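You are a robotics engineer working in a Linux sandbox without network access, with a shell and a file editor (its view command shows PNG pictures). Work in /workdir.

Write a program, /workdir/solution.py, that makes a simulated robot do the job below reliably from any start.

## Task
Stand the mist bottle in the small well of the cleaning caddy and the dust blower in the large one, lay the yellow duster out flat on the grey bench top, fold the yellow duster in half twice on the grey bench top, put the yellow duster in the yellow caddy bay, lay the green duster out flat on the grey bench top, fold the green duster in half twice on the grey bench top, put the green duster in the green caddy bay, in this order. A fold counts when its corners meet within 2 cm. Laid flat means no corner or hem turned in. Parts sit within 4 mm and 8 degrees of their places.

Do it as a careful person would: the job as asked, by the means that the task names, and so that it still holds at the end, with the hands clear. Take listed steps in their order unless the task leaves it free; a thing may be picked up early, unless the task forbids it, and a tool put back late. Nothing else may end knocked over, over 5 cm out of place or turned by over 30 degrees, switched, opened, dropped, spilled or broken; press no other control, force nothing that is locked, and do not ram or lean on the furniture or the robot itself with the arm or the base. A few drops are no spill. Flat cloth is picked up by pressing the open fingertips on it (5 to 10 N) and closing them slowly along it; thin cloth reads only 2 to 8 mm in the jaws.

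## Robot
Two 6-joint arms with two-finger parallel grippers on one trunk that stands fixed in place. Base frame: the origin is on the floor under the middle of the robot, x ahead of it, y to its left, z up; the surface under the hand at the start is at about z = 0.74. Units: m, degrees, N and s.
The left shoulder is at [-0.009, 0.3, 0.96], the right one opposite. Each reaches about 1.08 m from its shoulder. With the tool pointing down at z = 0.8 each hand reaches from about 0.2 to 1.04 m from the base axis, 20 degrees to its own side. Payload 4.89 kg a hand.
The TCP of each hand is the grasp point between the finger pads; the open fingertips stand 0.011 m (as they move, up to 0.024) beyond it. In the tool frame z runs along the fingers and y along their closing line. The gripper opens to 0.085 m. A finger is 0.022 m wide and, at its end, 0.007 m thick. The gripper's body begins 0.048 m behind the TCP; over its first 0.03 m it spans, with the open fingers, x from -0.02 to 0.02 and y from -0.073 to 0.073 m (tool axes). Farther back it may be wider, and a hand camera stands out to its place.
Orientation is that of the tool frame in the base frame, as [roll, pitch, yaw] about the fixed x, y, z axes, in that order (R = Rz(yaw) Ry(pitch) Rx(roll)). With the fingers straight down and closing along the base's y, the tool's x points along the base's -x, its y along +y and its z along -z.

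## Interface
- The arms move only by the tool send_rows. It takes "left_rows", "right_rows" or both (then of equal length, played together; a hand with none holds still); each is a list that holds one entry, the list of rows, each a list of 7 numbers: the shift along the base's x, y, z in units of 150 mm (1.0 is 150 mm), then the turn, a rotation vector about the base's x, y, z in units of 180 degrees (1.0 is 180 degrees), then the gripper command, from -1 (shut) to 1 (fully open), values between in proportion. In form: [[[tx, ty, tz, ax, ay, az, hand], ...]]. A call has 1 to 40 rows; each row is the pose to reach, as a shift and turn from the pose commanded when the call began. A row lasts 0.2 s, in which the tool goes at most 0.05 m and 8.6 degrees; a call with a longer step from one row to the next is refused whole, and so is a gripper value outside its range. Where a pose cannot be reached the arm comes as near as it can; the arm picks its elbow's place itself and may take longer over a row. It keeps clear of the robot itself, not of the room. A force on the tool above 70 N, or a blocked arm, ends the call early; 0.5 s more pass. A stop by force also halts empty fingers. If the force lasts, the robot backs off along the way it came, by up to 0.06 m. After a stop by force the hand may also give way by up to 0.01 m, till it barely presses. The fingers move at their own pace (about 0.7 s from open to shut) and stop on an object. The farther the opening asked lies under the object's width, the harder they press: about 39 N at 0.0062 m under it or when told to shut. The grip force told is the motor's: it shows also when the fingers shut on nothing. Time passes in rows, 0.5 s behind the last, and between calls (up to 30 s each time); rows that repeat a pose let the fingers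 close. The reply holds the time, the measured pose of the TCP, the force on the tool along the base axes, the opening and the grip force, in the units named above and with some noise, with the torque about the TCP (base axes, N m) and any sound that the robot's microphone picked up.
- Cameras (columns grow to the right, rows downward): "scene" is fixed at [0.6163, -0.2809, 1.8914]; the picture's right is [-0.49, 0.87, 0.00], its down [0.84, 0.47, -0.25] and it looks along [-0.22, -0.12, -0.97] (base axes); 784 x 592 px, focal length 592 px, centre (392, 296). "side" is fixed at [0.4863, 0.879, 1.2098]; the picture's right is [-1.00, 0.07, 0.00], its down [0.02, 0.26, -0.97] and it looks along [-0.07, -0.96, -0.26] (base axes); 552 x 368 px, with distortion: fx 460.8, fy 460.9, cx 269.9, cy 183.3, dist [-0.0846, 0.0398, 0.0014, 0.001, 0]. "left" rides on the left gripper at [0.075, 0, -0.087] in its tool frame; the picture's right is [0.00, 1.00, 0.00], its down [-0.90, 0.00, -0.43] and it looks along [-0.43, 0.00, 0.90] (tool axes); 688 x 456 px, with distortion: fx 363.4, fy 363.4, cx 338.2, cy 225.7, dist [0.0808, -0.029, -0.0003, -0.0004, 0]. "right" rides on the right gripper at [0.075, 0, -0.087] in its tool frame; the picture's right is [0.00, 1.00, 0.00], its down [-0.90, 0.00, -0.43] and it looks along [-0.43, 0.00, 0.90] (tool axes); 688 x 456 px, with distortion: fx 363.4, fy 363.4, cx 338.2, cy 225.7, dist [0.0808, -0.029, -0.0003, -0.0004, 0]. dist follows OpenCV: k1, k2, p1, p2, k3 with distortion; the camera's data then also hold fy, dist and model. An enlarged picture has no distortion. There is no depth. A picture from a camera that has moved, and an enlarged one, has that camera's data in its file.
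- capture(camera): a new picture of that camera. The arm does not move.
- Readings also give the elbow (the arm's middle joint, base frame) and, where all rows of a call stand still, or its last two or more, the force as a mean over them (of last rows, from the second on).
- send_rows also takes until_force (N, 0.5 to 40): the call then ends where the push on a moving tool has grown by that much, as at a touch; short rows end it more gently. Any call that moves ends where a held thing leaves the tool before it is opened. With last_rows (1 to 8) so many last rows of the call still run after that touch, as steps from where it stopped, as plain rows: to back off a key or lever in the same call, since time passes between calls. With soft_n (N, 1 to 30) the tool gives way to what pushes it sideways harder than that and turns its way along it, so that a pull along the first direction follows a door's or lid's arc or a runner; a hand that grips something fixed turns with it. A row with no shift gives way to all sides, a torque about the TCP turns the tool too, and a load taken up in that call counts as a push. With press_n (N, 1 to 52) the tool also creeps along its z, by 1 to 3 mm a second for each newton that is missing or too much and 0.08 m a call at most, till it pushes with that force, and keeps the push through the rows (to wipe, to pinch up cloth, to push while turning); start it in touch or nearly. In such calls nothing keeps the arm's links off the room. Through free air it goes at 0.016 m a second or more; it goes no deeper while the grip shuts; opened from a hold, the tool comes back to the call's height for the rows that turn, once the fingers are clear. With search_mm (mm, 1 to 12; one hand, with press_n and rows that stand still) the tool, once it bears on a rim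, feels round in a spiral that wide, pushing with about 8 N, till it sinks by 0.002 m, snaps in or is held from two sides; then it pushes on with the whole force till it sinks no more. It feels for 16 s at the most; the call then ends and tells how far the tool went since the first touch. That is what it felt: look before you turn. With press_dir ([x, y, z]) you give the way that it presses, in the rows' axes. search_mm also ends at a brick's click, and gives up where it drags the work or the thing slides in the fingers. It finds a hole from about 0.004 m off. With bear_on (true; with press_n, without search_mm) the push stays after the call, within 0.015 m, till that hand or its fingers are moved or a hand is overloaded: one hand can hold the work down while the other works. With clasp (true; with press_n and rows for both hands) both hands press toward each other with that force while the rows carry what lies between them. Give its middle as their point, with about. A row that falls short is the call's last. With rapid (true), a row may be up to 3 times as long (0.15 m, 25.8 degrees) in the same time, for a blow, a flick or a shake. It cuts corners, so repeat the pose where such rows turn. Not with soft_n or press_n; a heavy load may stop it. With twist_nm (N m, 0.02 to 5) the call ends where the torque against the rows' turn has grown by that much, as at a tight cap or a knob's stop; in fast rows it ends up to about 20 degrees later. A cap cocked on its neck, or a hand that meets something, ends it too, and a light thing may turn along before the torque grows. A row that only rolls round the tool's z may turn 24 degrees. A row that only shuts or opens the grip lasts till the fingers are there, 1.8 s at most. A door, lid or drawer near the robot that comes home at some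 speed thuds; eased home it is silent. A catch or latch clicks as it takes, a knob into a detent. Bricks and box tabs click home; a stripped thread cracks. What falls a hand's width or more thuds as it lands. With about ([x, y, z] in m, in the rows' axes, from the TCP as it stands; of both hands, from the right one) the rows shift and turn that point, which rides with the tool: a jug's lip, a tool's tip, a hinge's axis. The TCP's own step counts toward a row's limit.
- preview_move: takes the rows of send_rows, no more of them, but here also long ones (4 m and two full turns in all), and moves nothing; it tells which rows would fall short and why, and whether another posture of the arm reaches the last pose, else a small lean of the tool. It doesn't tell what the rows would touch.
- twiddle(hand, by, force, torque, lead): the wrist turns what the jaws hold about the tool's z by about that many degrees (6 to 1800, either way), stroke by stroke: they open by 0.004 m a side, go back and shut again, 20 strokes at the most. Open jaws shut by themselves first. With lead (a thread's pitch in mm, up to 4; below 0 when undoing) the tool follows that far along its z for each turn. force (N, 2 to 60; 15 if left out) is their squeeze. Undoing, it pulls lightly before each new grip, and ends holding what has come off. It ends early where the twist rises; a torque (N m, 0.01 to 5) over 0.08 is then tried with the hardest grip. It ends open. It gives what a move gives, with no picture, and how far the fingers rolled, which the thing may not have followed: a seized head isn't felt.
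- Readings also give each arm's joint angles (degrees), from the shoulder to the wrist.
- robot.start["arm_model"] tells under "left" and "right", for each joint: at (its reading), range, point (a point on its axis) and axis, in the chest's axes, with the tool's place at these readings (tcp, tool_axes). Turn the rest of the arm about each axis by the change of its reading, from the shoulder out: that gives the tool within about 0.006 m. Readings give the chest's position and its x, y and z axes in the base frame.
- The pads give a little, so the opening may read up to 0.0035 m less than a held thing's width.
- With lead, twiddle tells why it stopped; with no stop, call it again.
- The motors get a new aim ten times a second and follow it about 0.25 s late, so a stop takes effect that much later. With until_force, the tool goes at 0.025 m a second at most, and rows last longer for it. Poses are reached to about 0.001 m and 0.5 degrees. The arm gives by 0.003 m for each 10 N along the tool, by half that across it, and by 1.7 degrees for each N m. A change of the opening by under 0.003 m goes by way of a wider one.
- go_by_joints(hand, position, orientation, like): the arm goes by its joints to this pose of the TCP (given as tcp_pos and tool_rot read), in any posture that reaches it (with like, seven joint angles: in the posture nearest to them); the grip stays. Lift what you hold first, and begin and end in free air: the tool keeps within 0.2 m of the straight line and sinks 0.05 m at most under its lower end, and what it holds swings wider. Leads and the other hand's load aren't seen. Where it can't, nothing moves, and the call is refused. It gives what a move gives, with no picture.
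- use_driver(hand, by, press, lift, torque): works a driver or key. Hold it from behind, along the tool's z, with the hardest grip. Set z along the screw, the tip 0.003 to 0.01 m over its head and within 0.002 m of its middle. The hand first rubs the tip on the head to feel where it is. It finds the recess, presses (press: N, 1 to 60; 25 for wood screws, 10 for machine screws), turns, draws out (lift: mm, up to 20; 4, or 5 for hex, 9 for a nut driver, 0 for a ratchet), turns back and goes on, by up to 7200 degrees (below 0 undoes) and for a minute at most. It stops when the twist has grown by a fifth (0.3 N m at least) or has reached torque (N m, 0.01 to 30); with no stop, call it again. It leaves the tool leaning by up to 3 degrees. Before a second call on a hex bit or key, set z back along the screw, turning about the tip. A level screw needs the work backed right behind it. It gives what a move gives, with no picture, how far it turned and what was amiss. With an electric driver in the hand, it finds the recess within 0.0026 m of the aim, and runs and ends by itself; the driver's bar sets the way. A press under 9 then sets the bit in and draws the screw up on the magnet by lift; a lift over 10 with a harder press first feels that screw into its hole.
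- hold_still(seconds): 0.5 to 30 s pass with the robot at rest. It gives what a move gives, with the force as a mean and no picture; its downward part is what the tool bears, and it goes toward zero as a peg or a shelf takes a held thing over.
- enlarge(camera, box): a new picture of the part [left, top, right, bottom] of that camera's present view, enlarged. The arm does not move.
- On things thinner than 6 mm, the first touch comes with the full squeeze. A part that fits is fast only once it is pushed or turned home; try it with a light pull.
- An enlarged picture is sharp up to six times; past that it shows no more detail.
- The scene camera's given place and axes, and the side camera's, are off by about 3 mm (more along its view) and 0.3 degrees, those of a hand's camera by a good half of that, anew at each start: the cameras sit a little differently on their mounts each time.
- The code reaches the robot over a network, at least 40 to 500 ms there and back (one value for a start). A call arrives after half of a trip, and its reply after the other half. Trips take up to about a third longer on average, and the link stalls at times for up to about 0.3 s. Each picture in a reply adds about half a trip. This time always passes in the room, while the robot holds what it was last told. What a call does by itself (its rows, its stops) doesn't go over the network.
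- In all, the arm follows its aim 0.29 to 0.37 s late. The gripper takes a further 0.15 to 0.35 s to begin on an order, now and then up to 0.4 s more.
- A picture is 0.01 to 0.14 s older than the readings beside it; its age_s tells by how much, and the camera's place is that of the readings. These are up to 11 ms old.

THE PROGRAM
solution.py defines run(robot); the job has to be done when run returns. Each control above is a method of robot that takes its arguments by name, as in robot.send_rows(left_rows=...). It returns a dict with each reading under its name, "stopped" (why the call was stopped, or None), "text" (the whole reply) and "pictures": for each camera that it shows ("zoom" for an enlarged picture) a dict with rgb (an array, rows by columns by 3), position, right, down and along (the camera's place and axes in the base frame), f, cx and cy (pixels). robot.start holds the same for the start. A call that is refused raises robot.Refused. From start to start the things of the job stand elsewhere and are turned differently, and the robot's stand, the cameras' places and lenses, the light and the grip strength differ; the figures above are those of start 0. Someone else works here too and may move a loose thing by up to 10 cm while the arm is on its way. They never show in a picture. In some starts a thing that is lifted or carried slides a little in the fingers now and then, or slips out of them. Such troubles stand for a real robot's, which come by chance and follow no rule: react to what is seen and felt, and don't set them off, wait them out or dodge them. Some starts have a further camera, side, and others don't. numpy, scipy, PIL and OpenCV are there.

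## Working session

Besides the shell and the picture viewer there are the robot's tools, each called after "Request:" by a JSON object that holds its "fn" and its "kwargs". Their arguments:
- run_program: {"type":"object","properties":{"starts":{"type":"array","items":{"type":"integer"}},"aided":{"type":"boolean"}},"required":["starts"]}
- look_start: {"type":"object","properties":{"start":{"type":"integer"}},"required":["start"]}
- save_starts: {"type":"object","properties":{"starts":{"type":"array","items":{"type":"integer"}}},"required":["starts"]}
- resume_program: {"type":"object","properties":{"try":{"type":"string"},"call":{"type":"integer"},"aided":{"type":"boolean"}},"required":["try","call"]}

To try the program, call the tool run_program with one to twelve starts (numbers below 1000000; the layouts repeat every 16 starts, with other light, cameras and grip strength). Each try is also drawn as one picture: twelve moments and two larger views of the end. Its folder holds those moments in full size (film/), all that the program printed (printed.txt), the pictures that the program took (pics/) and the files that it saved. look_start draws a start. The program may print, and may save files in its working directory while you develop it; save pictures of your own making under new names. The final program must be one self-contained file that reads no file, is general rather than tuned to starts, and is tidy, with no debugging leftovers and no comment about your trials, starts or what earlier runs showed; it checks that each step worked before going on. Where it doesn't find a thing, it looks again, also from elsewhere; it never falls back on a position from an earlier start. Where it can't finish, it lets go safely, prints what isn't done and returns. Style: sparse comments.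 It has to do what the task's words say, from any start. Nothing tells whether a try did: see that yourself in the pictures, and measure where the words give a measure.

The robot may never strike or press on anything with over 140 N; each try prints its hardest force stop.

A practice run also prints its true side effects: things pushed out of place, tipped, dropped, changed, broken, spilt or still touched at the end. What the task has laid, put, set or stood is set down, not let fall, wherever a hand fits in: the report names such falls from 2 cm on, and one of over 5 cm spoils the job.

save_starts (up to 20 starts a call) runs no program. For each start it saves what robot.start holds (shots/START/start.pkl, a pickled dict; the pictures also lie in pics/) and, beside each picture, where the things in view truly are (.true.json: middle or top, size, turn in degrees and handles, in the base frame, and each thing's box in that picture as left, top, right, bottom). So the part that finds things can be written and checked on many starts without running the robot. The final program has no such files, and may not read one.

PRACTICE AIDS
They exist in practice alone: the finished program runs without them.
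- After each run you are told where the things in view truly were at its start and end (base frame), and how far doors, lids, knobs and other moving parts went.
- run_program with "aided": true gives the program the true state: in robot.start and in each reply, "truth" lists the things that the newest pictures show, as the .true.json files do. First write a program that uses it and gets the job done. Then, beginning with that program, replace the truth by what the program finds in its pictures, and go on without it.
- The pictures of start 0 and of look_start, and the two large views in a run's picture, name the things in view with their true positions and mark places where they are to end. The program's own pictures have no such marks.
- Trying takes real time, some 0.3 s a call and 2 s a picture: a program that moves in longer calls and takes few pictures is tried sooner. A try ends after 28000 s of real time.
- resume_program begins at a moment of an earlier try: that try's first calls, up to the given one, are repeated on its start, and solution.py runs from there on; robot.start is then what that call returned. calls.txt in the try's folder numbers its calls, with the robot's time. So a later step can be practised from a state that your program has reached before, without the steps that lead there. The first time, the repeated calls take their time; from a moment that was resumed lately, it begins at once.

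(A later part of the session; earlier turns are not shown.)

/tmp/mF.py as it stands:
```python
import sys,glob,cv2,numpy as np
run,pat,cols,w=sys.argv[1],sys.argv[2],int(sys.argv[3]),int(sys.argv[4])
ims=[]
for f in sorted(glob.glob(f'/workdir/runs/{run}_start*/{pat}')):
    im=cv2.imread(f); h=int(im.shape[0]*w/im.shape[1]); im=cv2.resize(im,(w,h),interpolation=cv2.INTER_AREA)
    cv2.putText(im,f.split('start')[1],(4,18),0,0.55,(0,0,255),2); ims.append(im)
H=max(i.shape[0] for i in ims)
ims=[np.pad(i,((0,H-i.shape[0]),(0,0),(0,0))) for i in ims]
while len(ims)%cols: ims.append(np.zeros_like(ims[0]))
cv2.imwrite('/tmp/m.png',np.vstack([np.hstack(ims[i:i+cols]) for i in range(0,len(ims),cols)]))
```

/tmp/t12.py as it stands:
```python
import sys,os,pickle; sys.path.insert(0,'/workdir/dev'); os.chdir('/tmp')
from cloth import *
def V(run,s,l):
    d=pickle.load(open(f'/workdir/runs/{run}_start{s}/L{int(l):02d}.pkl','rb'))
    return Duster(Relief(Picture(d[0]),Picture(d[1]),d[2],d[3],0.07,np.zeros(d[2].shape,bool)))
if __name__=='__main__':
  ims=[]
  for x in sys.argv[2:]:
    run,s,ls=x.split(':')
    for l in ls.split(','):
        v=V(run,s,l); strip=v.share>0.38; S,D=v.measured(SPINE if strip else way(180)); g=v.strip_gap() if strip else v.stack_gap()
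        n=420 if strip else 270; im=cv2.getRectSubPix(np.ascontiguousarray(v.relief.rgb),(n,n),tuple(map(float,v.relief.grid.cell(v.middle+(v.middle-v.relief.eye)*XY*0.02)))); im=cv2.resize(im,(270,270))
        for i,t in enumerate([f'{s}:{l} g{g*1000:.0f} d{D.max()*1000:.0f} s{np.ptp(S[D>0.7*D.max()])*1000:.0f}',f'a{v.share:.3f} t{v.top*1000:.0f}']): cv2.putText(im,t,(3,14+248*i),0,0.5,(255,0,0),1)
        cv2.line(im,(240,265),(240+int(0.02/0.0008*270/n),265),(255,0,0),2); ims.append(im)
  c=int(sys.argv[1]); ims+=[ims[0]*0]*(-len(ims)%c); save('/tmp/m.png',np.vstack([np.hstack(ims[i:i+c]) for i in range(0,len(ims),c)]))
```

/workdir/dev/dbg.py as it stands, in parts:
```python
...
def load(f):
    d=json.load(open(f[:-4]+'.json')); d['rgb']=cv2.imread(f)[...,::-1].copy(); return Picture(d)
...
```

View /tmp/m.png

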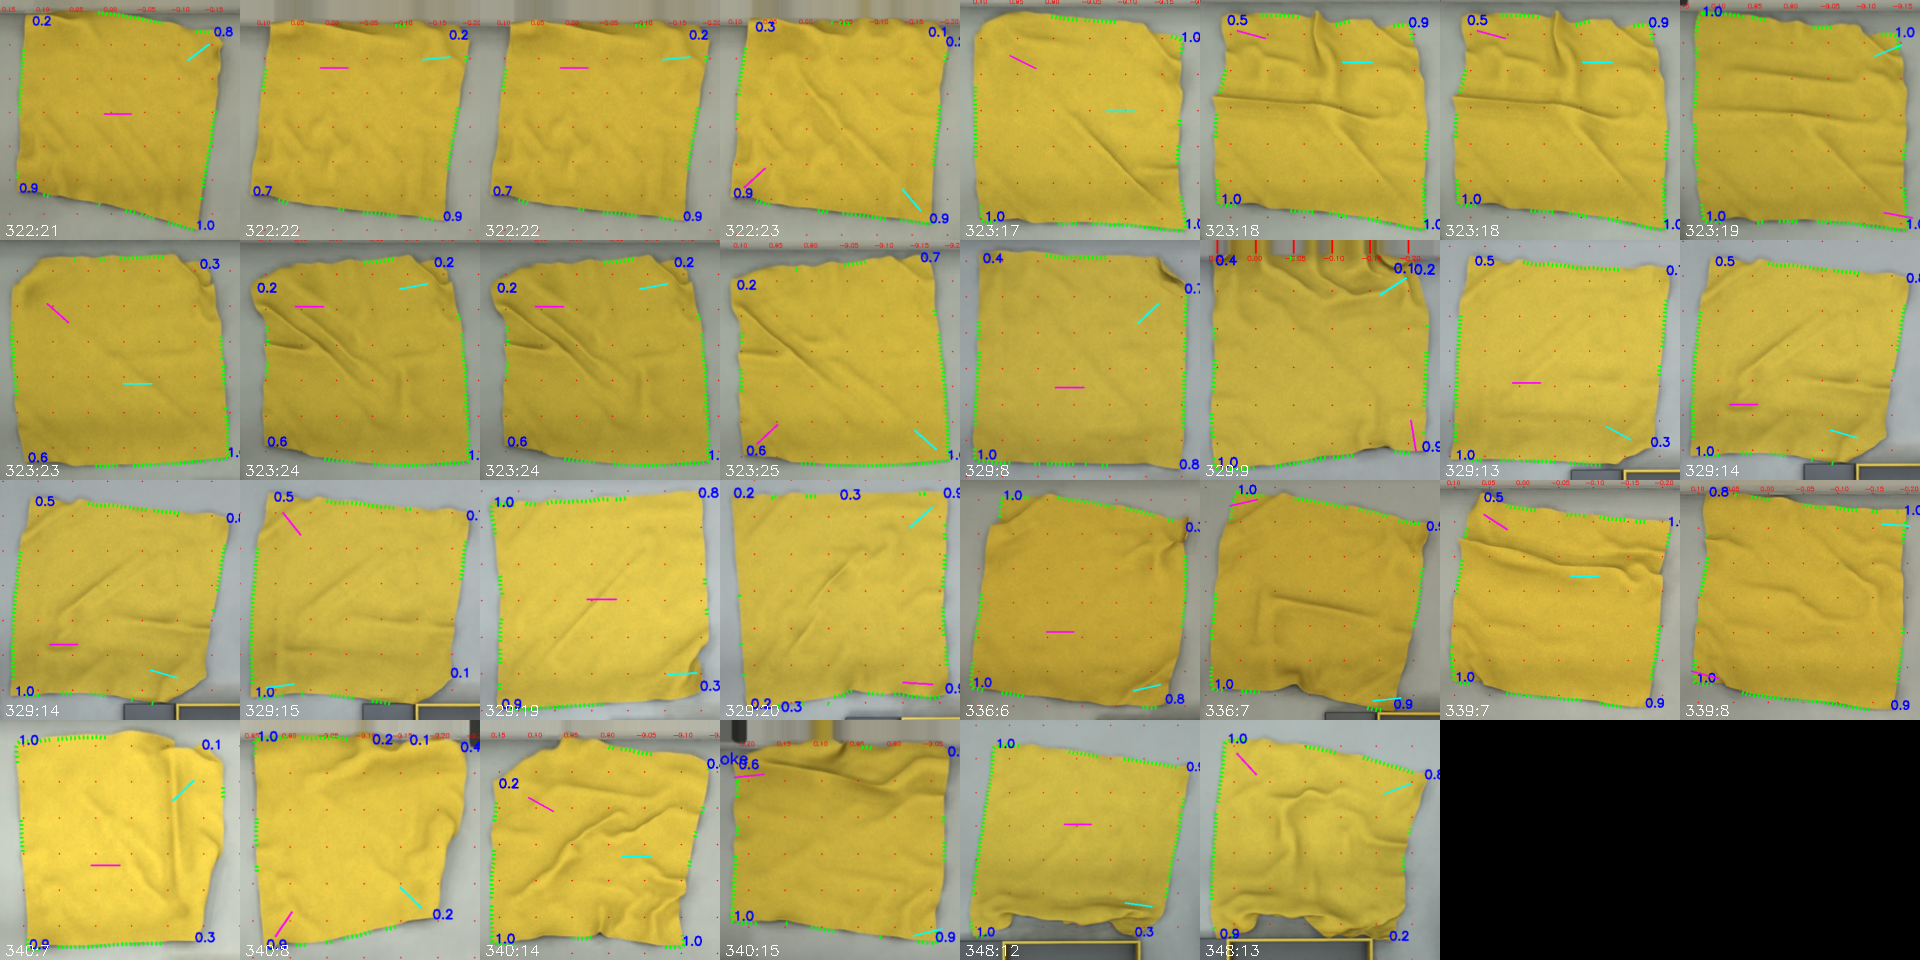

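```bash
cd /workdir; for s in 320 322 332 348; do grep -A14 "FOLD 2" runs/029_start$s/log.txt | grep -E "pressed|closed|pinched|taut|laid|look" | cut -d' ' -f2- | cut -c1-190; echo; done; python3 /tmp/t12.py 5 029:320:7,8 029:322:15 029:332:8,9,18,19 029:348:18,19; cp /tmp/m.png /tmp/m1.png; python3 /tmp/mF.py 029 '[FG]*.png' 3 640
```

```text
pressed left [0.8347, 0.0124, 0.7653] [-179.9, -7.2, -168.5] F[-1.17, 1.04, 14.87] w=0.0423 ff=2.5
pressed right [0.7256, -0.0055, 0.7652] [179.5, 36.7, -168.7] F[-2.72, -0.16, 10.94] w=0.0425 ff=2.2
closed left [0.8346, 0.0124, 0.7673] [-179.7, -7.3, -168.4] F[1.8, 0.6, 13.8] w=0.0056 ff=5.7
closed right [0.7271, -0.0041, 0.767] [179.4, 37.0, -168.5] F[0.2, 1.7, 16.9] w=0.0074 ff=9.1
pinched left [0.8349, 0.0123, 0.7681] [-179.6, -7.1, -168.5] F[-0.04, 0.11, 1.31] w=0.0029 ff=39.6
pinched right [0.7268, -0.004, 0.7677] [179.3, 37.1, -168.6] F[0.09, 0.1, 0.16] w=0.0028 ff=29.3
tauten -0.0008217 4.472
laid left [0.737, 0.0513, 0.7761] [-169.7, -7.7, -91.4] F[0.4, -2.9, 0.9] w=0.0029 ff=39.9
laid right [0.741, -0.063, 0.7715] [-167.9, 35.4, -82.9] F[-0.4, 1.3, 0.2] w=0.0028 ff=28.5
look L07 right area 0.2494 sides [0.143,0.142,0.149,0.147] top 0.0215 wavy 0.00314 blunt [0.003,0.002,0.004,0.002] keen [67.,61.,68.,67.] gaps 1 0.01347

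pressed left [0.7885, 0.0138, 0.764] [-179.9, -0.3, 11.2] F[-2.92, -0.32, 14.99] w=0.0425 ff=2.3
pressed right [0.6804, -0.0046, 0.7656] [179.7, 28.5, -169.4] F[-3.04, 0.13, 14.21] w=0.0426 ff=2.7
closed left [0.7895, 0.0146, 0.7662] [179.8, -0.3, 11.2] F[0.4, -0.5, 13.8] w=0.0037 ff=5.9
closed right [0.6816, -0.0041, 0.7675] [179.4, 28.7, -169.3] F[2.3, 2.4, 13.9] w=0.0041 ff=7.3
pinched left [0.789, 0.0148, 0.7667] [179.8, -0.3, 11.3] F[-0.05, -0.06, 1.78] w=0.0019 ff=36.3
pinched right [0.6813, -0.0039, 0.7682] [179.5, 28.8, -169.3] F[0.33, -0.07, 0.44] w=0.0029 ff=36.2
tauten 0.0004083 2.323
laid left [0.6828, 0.0526, 0.7737] [154.3, 0.0, 89.9] F[0.8, -1.2, 0.2] w=0.0019 ff=35.7
laid right [0.6859, -0.063, 0.7719] [-151.1, 24.6, -76.7] F[-0.5, 0.9, 0.7] w=0.0029 ff=36.3
look L15 right area 0.2684 sides [0.156,0.143,0.143,0.162] top 0.0335 wavy 0.02263 blunt [0.017,0.004,0.002,0.011] keen [49.,69.,61.,37.] gaps 1 0.06196
look L16 right area 0.2687 sides [0.152,0.143,0.144,0.162] top 0.033 wavy 0.02542 blunt [0.013,0.004,0.002,0.011] keen [51.,73.,64.,34.] gaps 1 0.06359

pressed left [0.7849, 0.0216, 0.7639] [179.8, -0.3, 13.8] F[-2.1, 0.81, 14.87] w=0.0428 ff=2.6
pressed right [0.6841, -0.0077, 0.7659] [-180.0, 24.1, -166.2] F[-1.44, -0.08, 13.07] w=0.0418 ff=1.2
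closed left [0.7853, 0.021, 0.7663] [179.8, -0.6, 13.7] F[-0.2, -2.1, 13.3] w=0.0037 ff=10.0
closed right [0.6846, -0.0069, 0.7677] [179.8, 24.6, -166.2] F[0.4, 1.3, 15.5] w=0.0025 ff=44.1
pinched left [0.7849, 0.0212, 0.767] [179.7, -0.7, 13.7] F[0.34, 0.11, 1.2] w=0.0028 ff=44.4
pinched right [0.6846, -0.0068, 0.7677] [179.8, 24.5, -166.2] F[-0.32, 2.08, 16.21] w=0.0025 ff=43.4
tauten 0.0001639 2.311
laid left [0.6789, 0.053, 0.7744] [153.6, -0.3, 89.8] F[-1.3, -1.9, 3.6] w=0.0028 ff=43.4
laid right [0.6813, -0.0598, 0.7739] [-152.0, 21.5, -79.1] F[0.5, 2.0, -0.3] w=0.0019 ff=43.9
look L08 right area 0.2659 sides [0.146,0.142,0.149,0.169] top 0.0275 wavy 0.01635 blunt [0.001,0.002,0.005,0.021] keen [64.,54.,45.,68.] gaps 1 0.03429
pressed left [0.7866, 0.0162, 0.7626] [179.5, -0.3, 11.3] F[0.17, -0.54, 14.71] w=0.043 ff=2.9
pressed right [0.6786, -0.0026, 0.7657] [179.7, 24.3, -169.0] F[-2.29, -0.46, 13.35] w=0.0428 ff=2.6
closed left [0.7857, 0.0161, 0.7663] [179.7, -0.8, 11.4] F[1.5, -1.0, 13.9] w=0.0065 ff=17.4
closed right [0.6793, -0.0019, 0.768] [179.9, 24.6, -168.9] F[-2.0, -0.2, 17.4] w=0.0031 ff=43.2
pinched left [0.7859, 0.0162, 0.7668] [179.7, -0.2, 10.9] F[-0.32, -0.15, 1.56] w=0.0044 ff=43.9
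pinched right [0.6793, -0.0019, 0.768] [179.9, 24.5, -168.9] F[-1.41, 0.56, 16.88] w=0.0031 ff=43.6
tauten 0.0001701 2.473
laid left [0.6806, 0.051, 0.7719] [154.0, -0.2, 90.4] F[0.1, 0.2, 2.2] w=0.0044 ff=43.9
laid right [0.6823, -0.0584, 0.7722] [-152.1, 21.2, -79.1] F[-0.9, 0.3, 2.9] w=0.0029 ff=43.8
look L18 right area 0.2547 sides [0.147,0.148,0.146,0.146] top 0.0185 wavy 0.003681 blunt [0.001,0.004,0.002,0.005] keen [66.,60.,67.,64.] gaps 1 0.01549

pressed left [0.7831, 0.0156, 0.7637] [-180.0, -0.2, 13.7] F[-0.49, 0.28, 14.83] w=0.042 ff=2.4
pressed right [0.6802, -0.0037, 0.7658] [-179.8, 28.3, -166.3] F[-2.46, -1.38, 12.57] w=0.0433 ff=2.6
closed left [0.7829, 0.0165, 0.766] [179.5, -0.4, 13.6] F[-0.4, 0.4, 13.5] w=0.0041 ff=31.0
closed right [0.6815, -0.0034, 0.7676] [180.0, 28.5, -166.2] F[-0.4, -3.6, 15.3] w=0.003 ff=30.8
pinched left [0.7829, 0.0165, 0.766] [179.5, -0.4, 13.6] F[-0.4, 0.4, 13.5] w=0.0041 ff=31.0
pinched right [0.6815, -0.0034, 0.7676] [180.0, 28.5, -166.2] F[-0.4, -3.6, 15.3] w=0.003 ff=30.8
tauten 0.0003658 2.736
laid left [0.6822, 0.0482, 0.7739] [153.9, -0.1, 89.8] F[0.3, -0.7, 0.8] w=0.0038 ff=30.6
laid right [0.6826, -0.0637, 0.7714] [-150.9, 25.1, -76.8] F[-0.3, 0.0, -0.6] w=0.0029 ff=30.8
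look L18 right area 0.2452 sides [0.142,0.145,0.145,0.143] top 0.018 wavy 0.002399 blunt [0.001,0.002,0.001,0.002] keen [83.,69.,60.,71.] gaps 1 0.005658
```

View /tmp/m1.png

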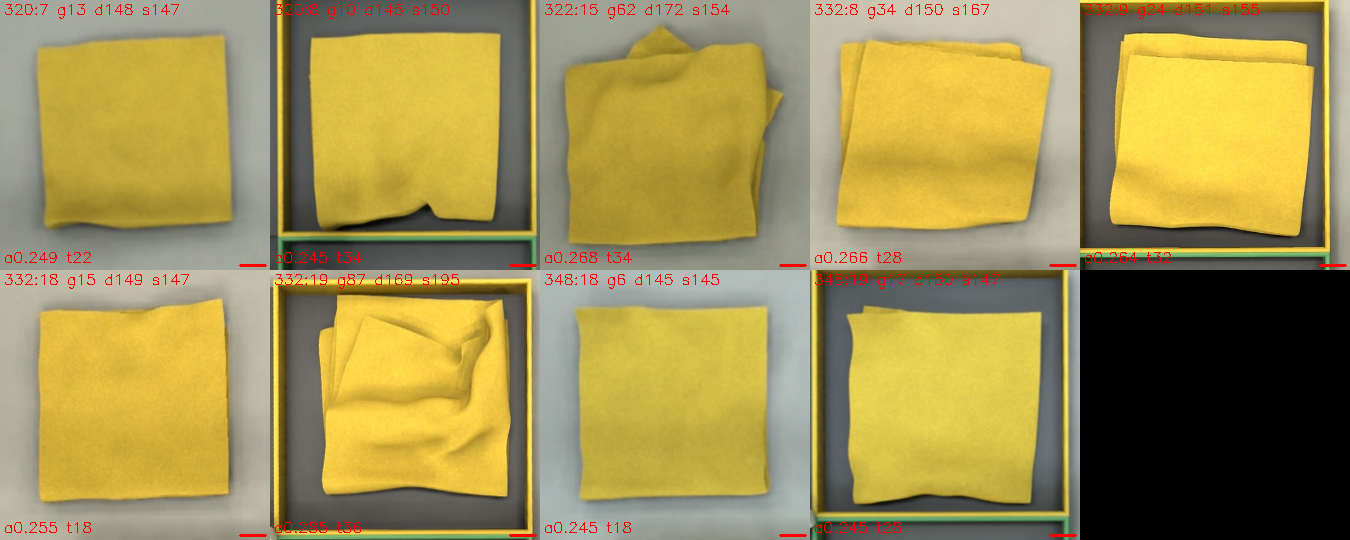

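View /tmp/m.png

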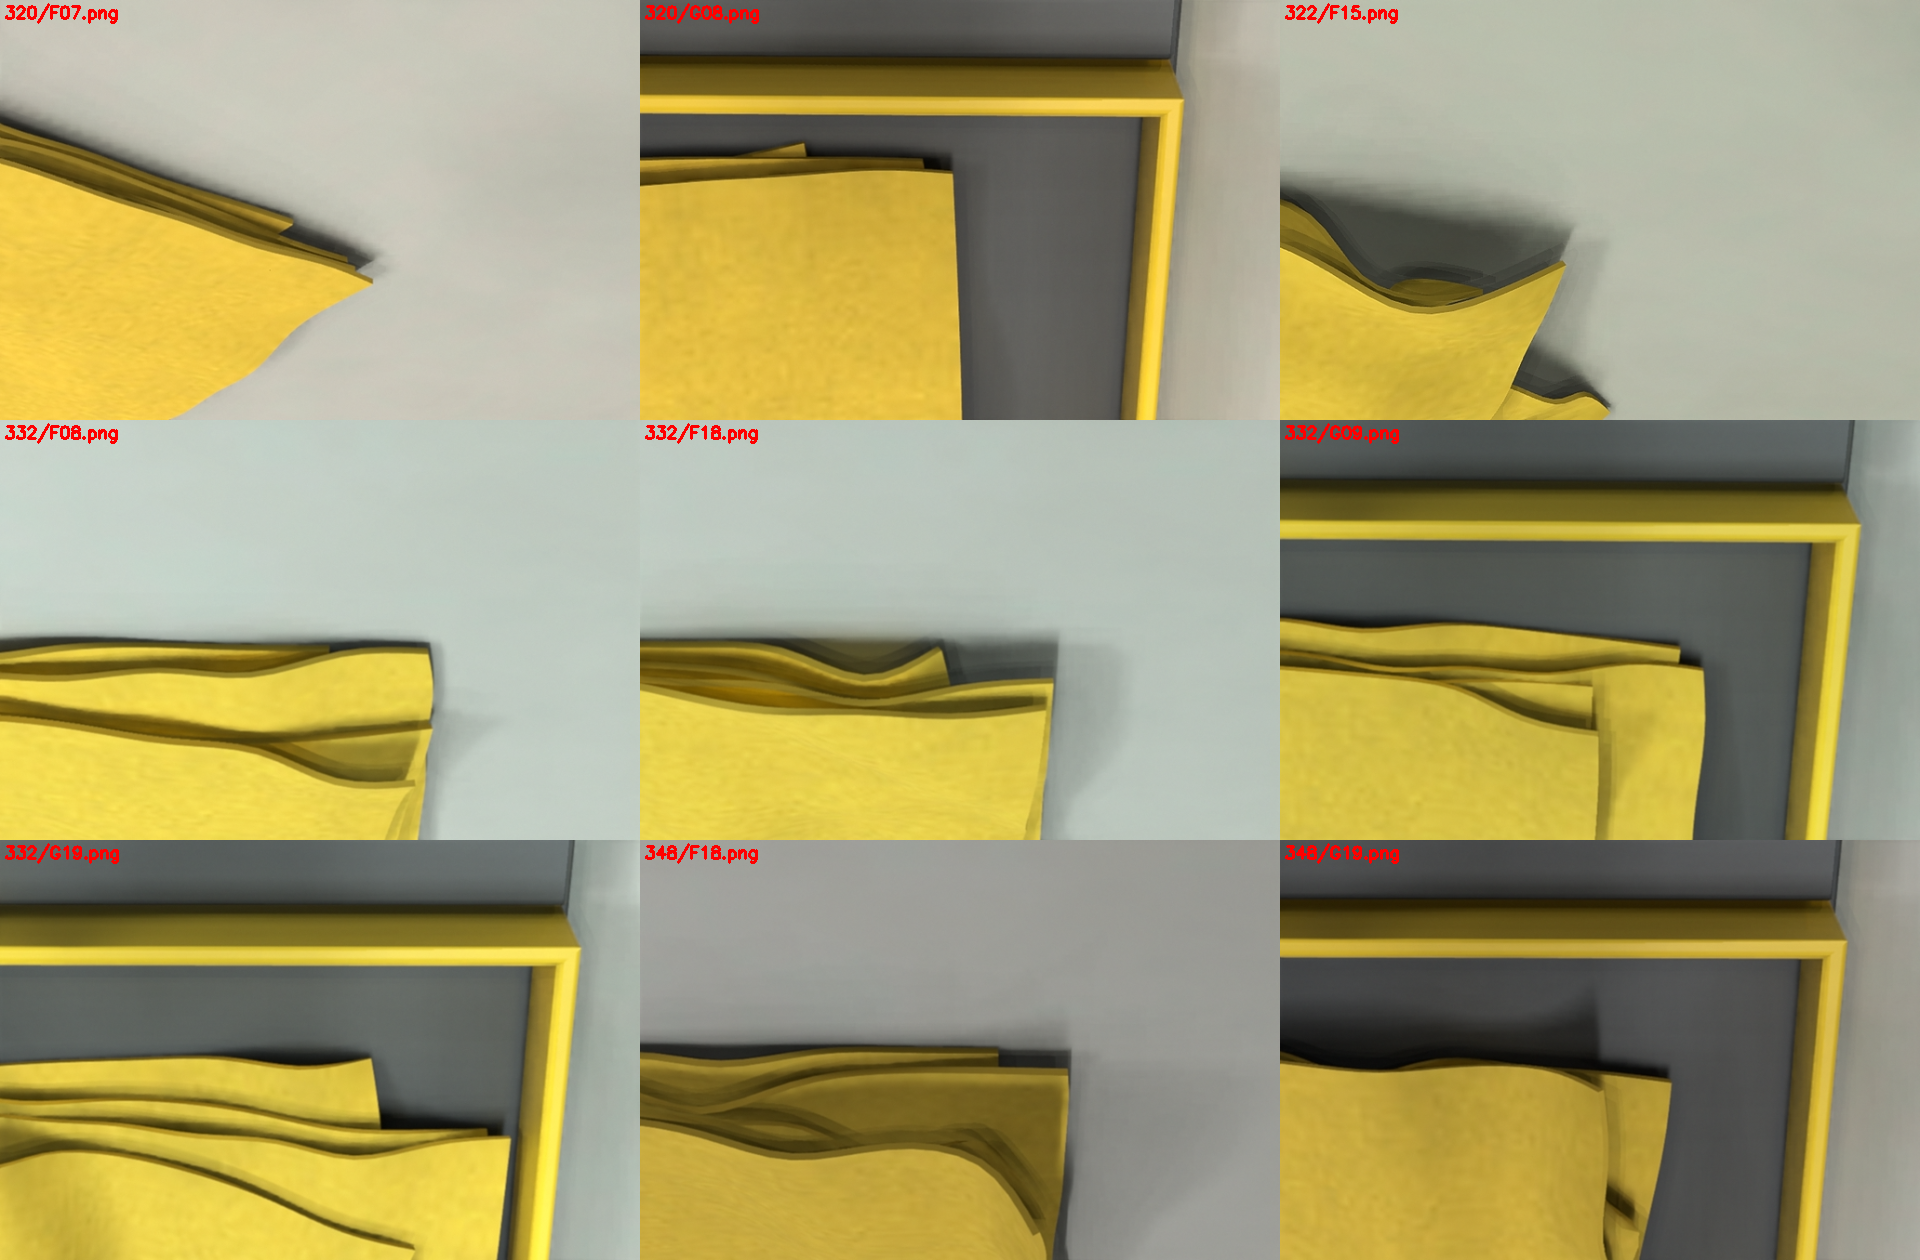

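```bash
cd /workdir; grep -A8 "STOW" runs/029_start{320,332,348}/log.txt | grep -E "STOW|pressed|closed|pinched|laid" | cut -d' ' -f2- | cut -c1-150; grep -n "weak" dev/cloth_0{18,20,24,25}.py | head; grep -h -A3 "^\S* closed" runs/029_start33[23]/log.txt | grep -E "closed|pinched" | awk '{print $2,$3,$(NF-1),$NF}' | head -40 | paste - - - -; python3 - <<'EOF'
import pickle
for L in range(16):
    st=pickle.load(open(f'/workdir/shots/{L}/start.pkl','rb')); p=st['pictures']
    print(L,[round(x,2) for x in p['side']['position']] if 'side' in p else None,end='; ')
EOF
```

```text
STOW (0.065 0.02) {left:(-88.68 0)}
pressed left [0.749, 0.0069, 0.7588] [179.3, -0.1, 91.6] F[0.94, 1.51, 8.3] w=0.067 ff=3.5
closed left [0.7802, 0.0067, 0.7672] [180.0, -0.2, 91.6] F[-2.5, -0.7, 10.4] w=0.0089 ff=29.6
pinched left [0.7799, 0.0065, 0.768] [179.9, -0.2, 91.6] F[-0.12, -0.05, 1.19] w=0.0042 ff=11.9
laid left [0.5415, -0.1886, 0.786] [179.8, 0.2, 90.2] F[0.0, -0.8, 0.2] w=0.0042 ff=11.9
STOW (0.065 0.02) {left:(-89.46 0)}
pressed left [0.6919, 0.0018, 0.7589] [179.4, 0.0, 90.5] F[0.98, -0.35, 7.93] w=0.0664 ff=2.5
closed left [0.7231, 0.0018, 0.7671] [179.9, -0.2, 90.7] F[-1.5, -0.7, 9.7] w=0.0072 ff=7.3
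pinched left [0.7231, 0.0018, 0.7676] [179.8, -0.1, 90.6] F[-0.67, 0.35, 2.4] w=0.0037 ff=43.7
laid left [0.4899, -0.0455, 0.7878] [179.6, 0.3, 90.1] F[-0.2, 0.0, 0.2] w=0.0037 ff=43.7
STOW (0.045 0.012) {left:(-88.59 0)}
pressed left [0.693, 0.0069, 0.7642] [179.7, 0.1, 91.3] F[0.45, 0.39, 8.75] w=0.0462 ff=2.3
closed left [0.7138, 0.0068, 0.7676] [180.0, 0.1, 91.2] F[-1.8, -0.4, 8.7] w=0.0051 ff=18.6
pinched left [0.713, 0.0065, 0.7683] [180.0, 0.0, 91.2] F[-0.17, 0.4, 1.47] w=0.0042 ff=43.5
laid left [0.4897, -0.046, 0.7845] [-179.9, 0.1, 90.3] F[-0.2, 0.7, 0.0] w=0.0042 ff=43.6
STOW (0.065 0.02) {left:(-88.43 0)}
pressed left [0.6982, 0.0057, 0.7597] [179.3, 0.2, 91.6] F[0.78, 0.08, 7.36] w=0.0658 ff=2.5
closed left [0.7296, 0.0067, 0.7674] [179.7, 0.0, 91.6] F[-0.7, 0.4, 7.4] w=0.0117 ff=31.0
pinched left [0.7297, 0.0063, 0.7679] [179.5, 0.0, 91.5] F[-0.18, 0.11, 2.62] w=0.0067 ff=6.0
laid left [0.491, -0.0416, 0.7872] [179.8, 0.2, 90.1] F[0.4, -0.2, 0.7] w=0.0066 ff=3.9
dev/cloth_018.py:245:        weak = [h for h in plan if a.now[h + '_finger_force'] < 22]
dev/cloth_018.py:246:        if weak:
dev/cloth_018.py:247:            a.play({h: [(a.pos(h), a.rot(h), g) for g in (jaw(max(0.0032, a.width(h) + 0.0005)), SHUT)] for h in weak})
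dev/cloth_020.py:250:        weak = [h for h in plan if a.now[h + '_finger_force'] < 22]
dev/cloth_020.py:251:        if weak:
dev/cloth_020.py:252:            a.play({h: [(a.pos(h), a.rot(h), g) for g in (jaw(max(0.0032, a.width(h) + 0.0005)), SHUT)] for h in weak})
dev/cloth_024.py:212:        weak = [h for h in plan if a.now[h + '_finger_force'] < 22]
dev/cloth_024.py:213:        if weak:
dev/cloth_024.py:214:            a.play({h: [(a.pos(h), a.rot(h), g) for g in (jaw(max(0.0032, a.width(h) + 0.0005)), SHUT)] for h in weak})
dev/cloth_025.py:212:        weak = [h for h in plan if a.now[h + '_finger_force'] < 22]
closed right w=0.0016 ff=43.7	pinched right w=0.0016 ff=43.7	closed right w=0.0048 ff=6.4	closed left w=0.0076 ff=38.4
pinched right w=0.0024 ff=43.1	pinched left w=0.0081 ff=32.4	closed left w=0.0017 ff=44.4	closed right w=0.0028 ff=12.7
pinched left w=0.0017 ff=43.9	pinched right w=0.0021 ff=43.7	closed right w=0.0022 ff=10.7	closed left w=0.0025 ff=43.7
pinched right w=0.0019 ff=43.1	pinched left w=0.0025 ff=43.3	closed left w=0.0035 ff=6.5	closed right w=0.0024 ff=44.1
pinched left w=0.0023 ff=43.7	pinched right w=0.0024 ff=43.9	closed left w=0.0037 ff=10.0	closed right w=0.0025 ff=44.1
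pinched left w=0.0028 ff=44.4	pinched right w=0.0025 ff=43.4	closed left w=0.0072 ff=7.3	pinched left w=0.0037 ff=43.7
closed left w=0.0044 ff=43.9	pinched left w=0.0044 ff=43.9	closed left w=0.0051 ff=7.4	closed right w=0.0039 ff=43.7
pinched left w=0.004 ff=43.7	pinched right w=0.0039 ff=44.0	closed left w=0.0032 ff=7.0	closed right w=0.0035 ff=9.3
pinched left w=0.0026 ff=43.7	pinched right w=0.0028 ff=43.9	closed right w=0.0028 ff=7.8	closed left w=0.0036 ff=44.1
pinched right w=0.0022 ff=43.9	pinched left w=0.0036 ff=43.6	closed left w=0.0026 ff=16.6	closed right w=0.0017 ff=44.0
0 [np.float64(0.49), np.float64(0.88), np.float64(1.21)]; 1 [np.float64(0.52), np.float64(0.71), np.float64(1.18)]; 2 [np.float64(0.6), np.float64(0.59), np.float64(1.12)]; 3 [np.float64(0.53), np.float64(0.62), np.float64(1.25)]; 4 [np.float64(0.42), np.float64(0.47), np.float64(1.25)]; 5 [np.float64(0.64), np.float64(0.84), np.float64(1.34)]; 6 [np.float64(0.29), np.float64(0.61), np.float64(1.26)]; 7 [np.float64(0.89), np.float64(0.32), np.float64(1.26)]; 8 [np.float64(0.58), np.float64(0.52), np.float64(1.07)]; 9 [np.float64(0.39), np.float64(0.81), np.float64(1.29)]; 10 [np.float64(0.16), np.float64(0.96), np.float64(1.32)]; 11 [np.float64(0.26), np.float64(0.73), np.float64(1.09)]; 12 [np.float64(0.27), np.float64(0.69), np.float64(1.33)]; 13 [np.float64(0.69), np.float64(0.9), np.float64(1.36)]; 14 [np.float64(0.71), np.float64(0.45), np.float64(1.08)]; 15 [np.float64(0.65), np.float64(0.59), np.float64(1.11)]; 
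```

```bash
cd /workdir; python3 - <<'EOF'
import json,glob
for L in range(16):
    T={}
    for f in glob.glob(f'shots/{L}/pics/*.true.json'):
        for t in json.load(open(f))['things']: T[t['name']]=t
    cx=T['grey bench top']['top'][0]; g=lambda n:[round(x,2) for x in T[n].get('centre',T[n].get('middle'))[:2]] if n in T else None
    print(L,round(cx+0.035,2),g('mist bottle'),g('dust blower'),g('yellow duster'))
EOF
ls shots | tr '\n' ' '; for d in runs/02[4-9]_start*; do s=${d##*start}; [ -e $d/pics/000_side.png ] && echo -n "$s($((s%16))) "; done
```

```text
0 0.68 [0.44, -0.12] [0.59, -0.36] [0.56, -0.77]
1 0.63 [0.61, 0.07] [0.56, -0.31] [0.36, -0.69]
2 0.63 [0.58, -0.19] [0.45, 0.08] [0.67, -0.47]
3 0.68 [0.41, 0.12] [0.7, -0.4] [0.51, -0.76]
4 0.68 [0.46, -0.31] [0.53, -0.04] [0.53, -0.71]
5 0.68 [0.56, -0.31] [0.72, -0.03] [0.54, -0.78]
6 0.63 [0.47, -0.03] [0.51, 0.1] [0.46, -0.62]
7 0.68 [0.45, -0.26] [0.64, -0.17] [0.43, -0.68]
8 0.63 [0.52, -0.13] [0.67, -0.02] [0.4, -0.53]
9 0.68 [0.43, -0.24] [0.55, -0.21] [0.65, -0.59]
10 0.63 [0.43, -0.2] [0.66, 0.14] [0.37, -0.53]
11 0.63 [0.6, 0.06] [0.53, 0.02] [0.34, -0.66]
12 0.63 [0.42, 0.11] [0.51, 0.19] [0.59, -0.36]
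13 0.68 [0.45, -0.05] [0.65, -0.39] [0.65, -0.58]
14 0.68 [0.6, -0.21] [0.66, -0.37] [0.4, -0.7]
15 0.68 [0.46, -0.16] [0.64, 0.06] [0.57, -0.74]
0 1 10 11 12 13 14 15 2 3 4 5 6 7 8 9 208(0) 211(3) 213(5) 218(10) 220(12) 223(15) 227(3) 228(4) 230(6) 235(11) 237(13) 239(15) 240(0) 241(1) 242(2) 243(3) 244(4) 245(5) 246(6) 247(7) 248(8) 249(9) 250(10) 251(11) 252(12) 253(13) 256(0) 258(2) 259(3) 265(9) 269(13) 272(0) 275(3) 276(4) 284(12) 285(13) 308(4) 317(13) 320(0) 322(2) 323(3) 324(4) 329(9) 332(12) 333(13) 336(0) 339(3) 340(4) 348(12) 349(13) 
```

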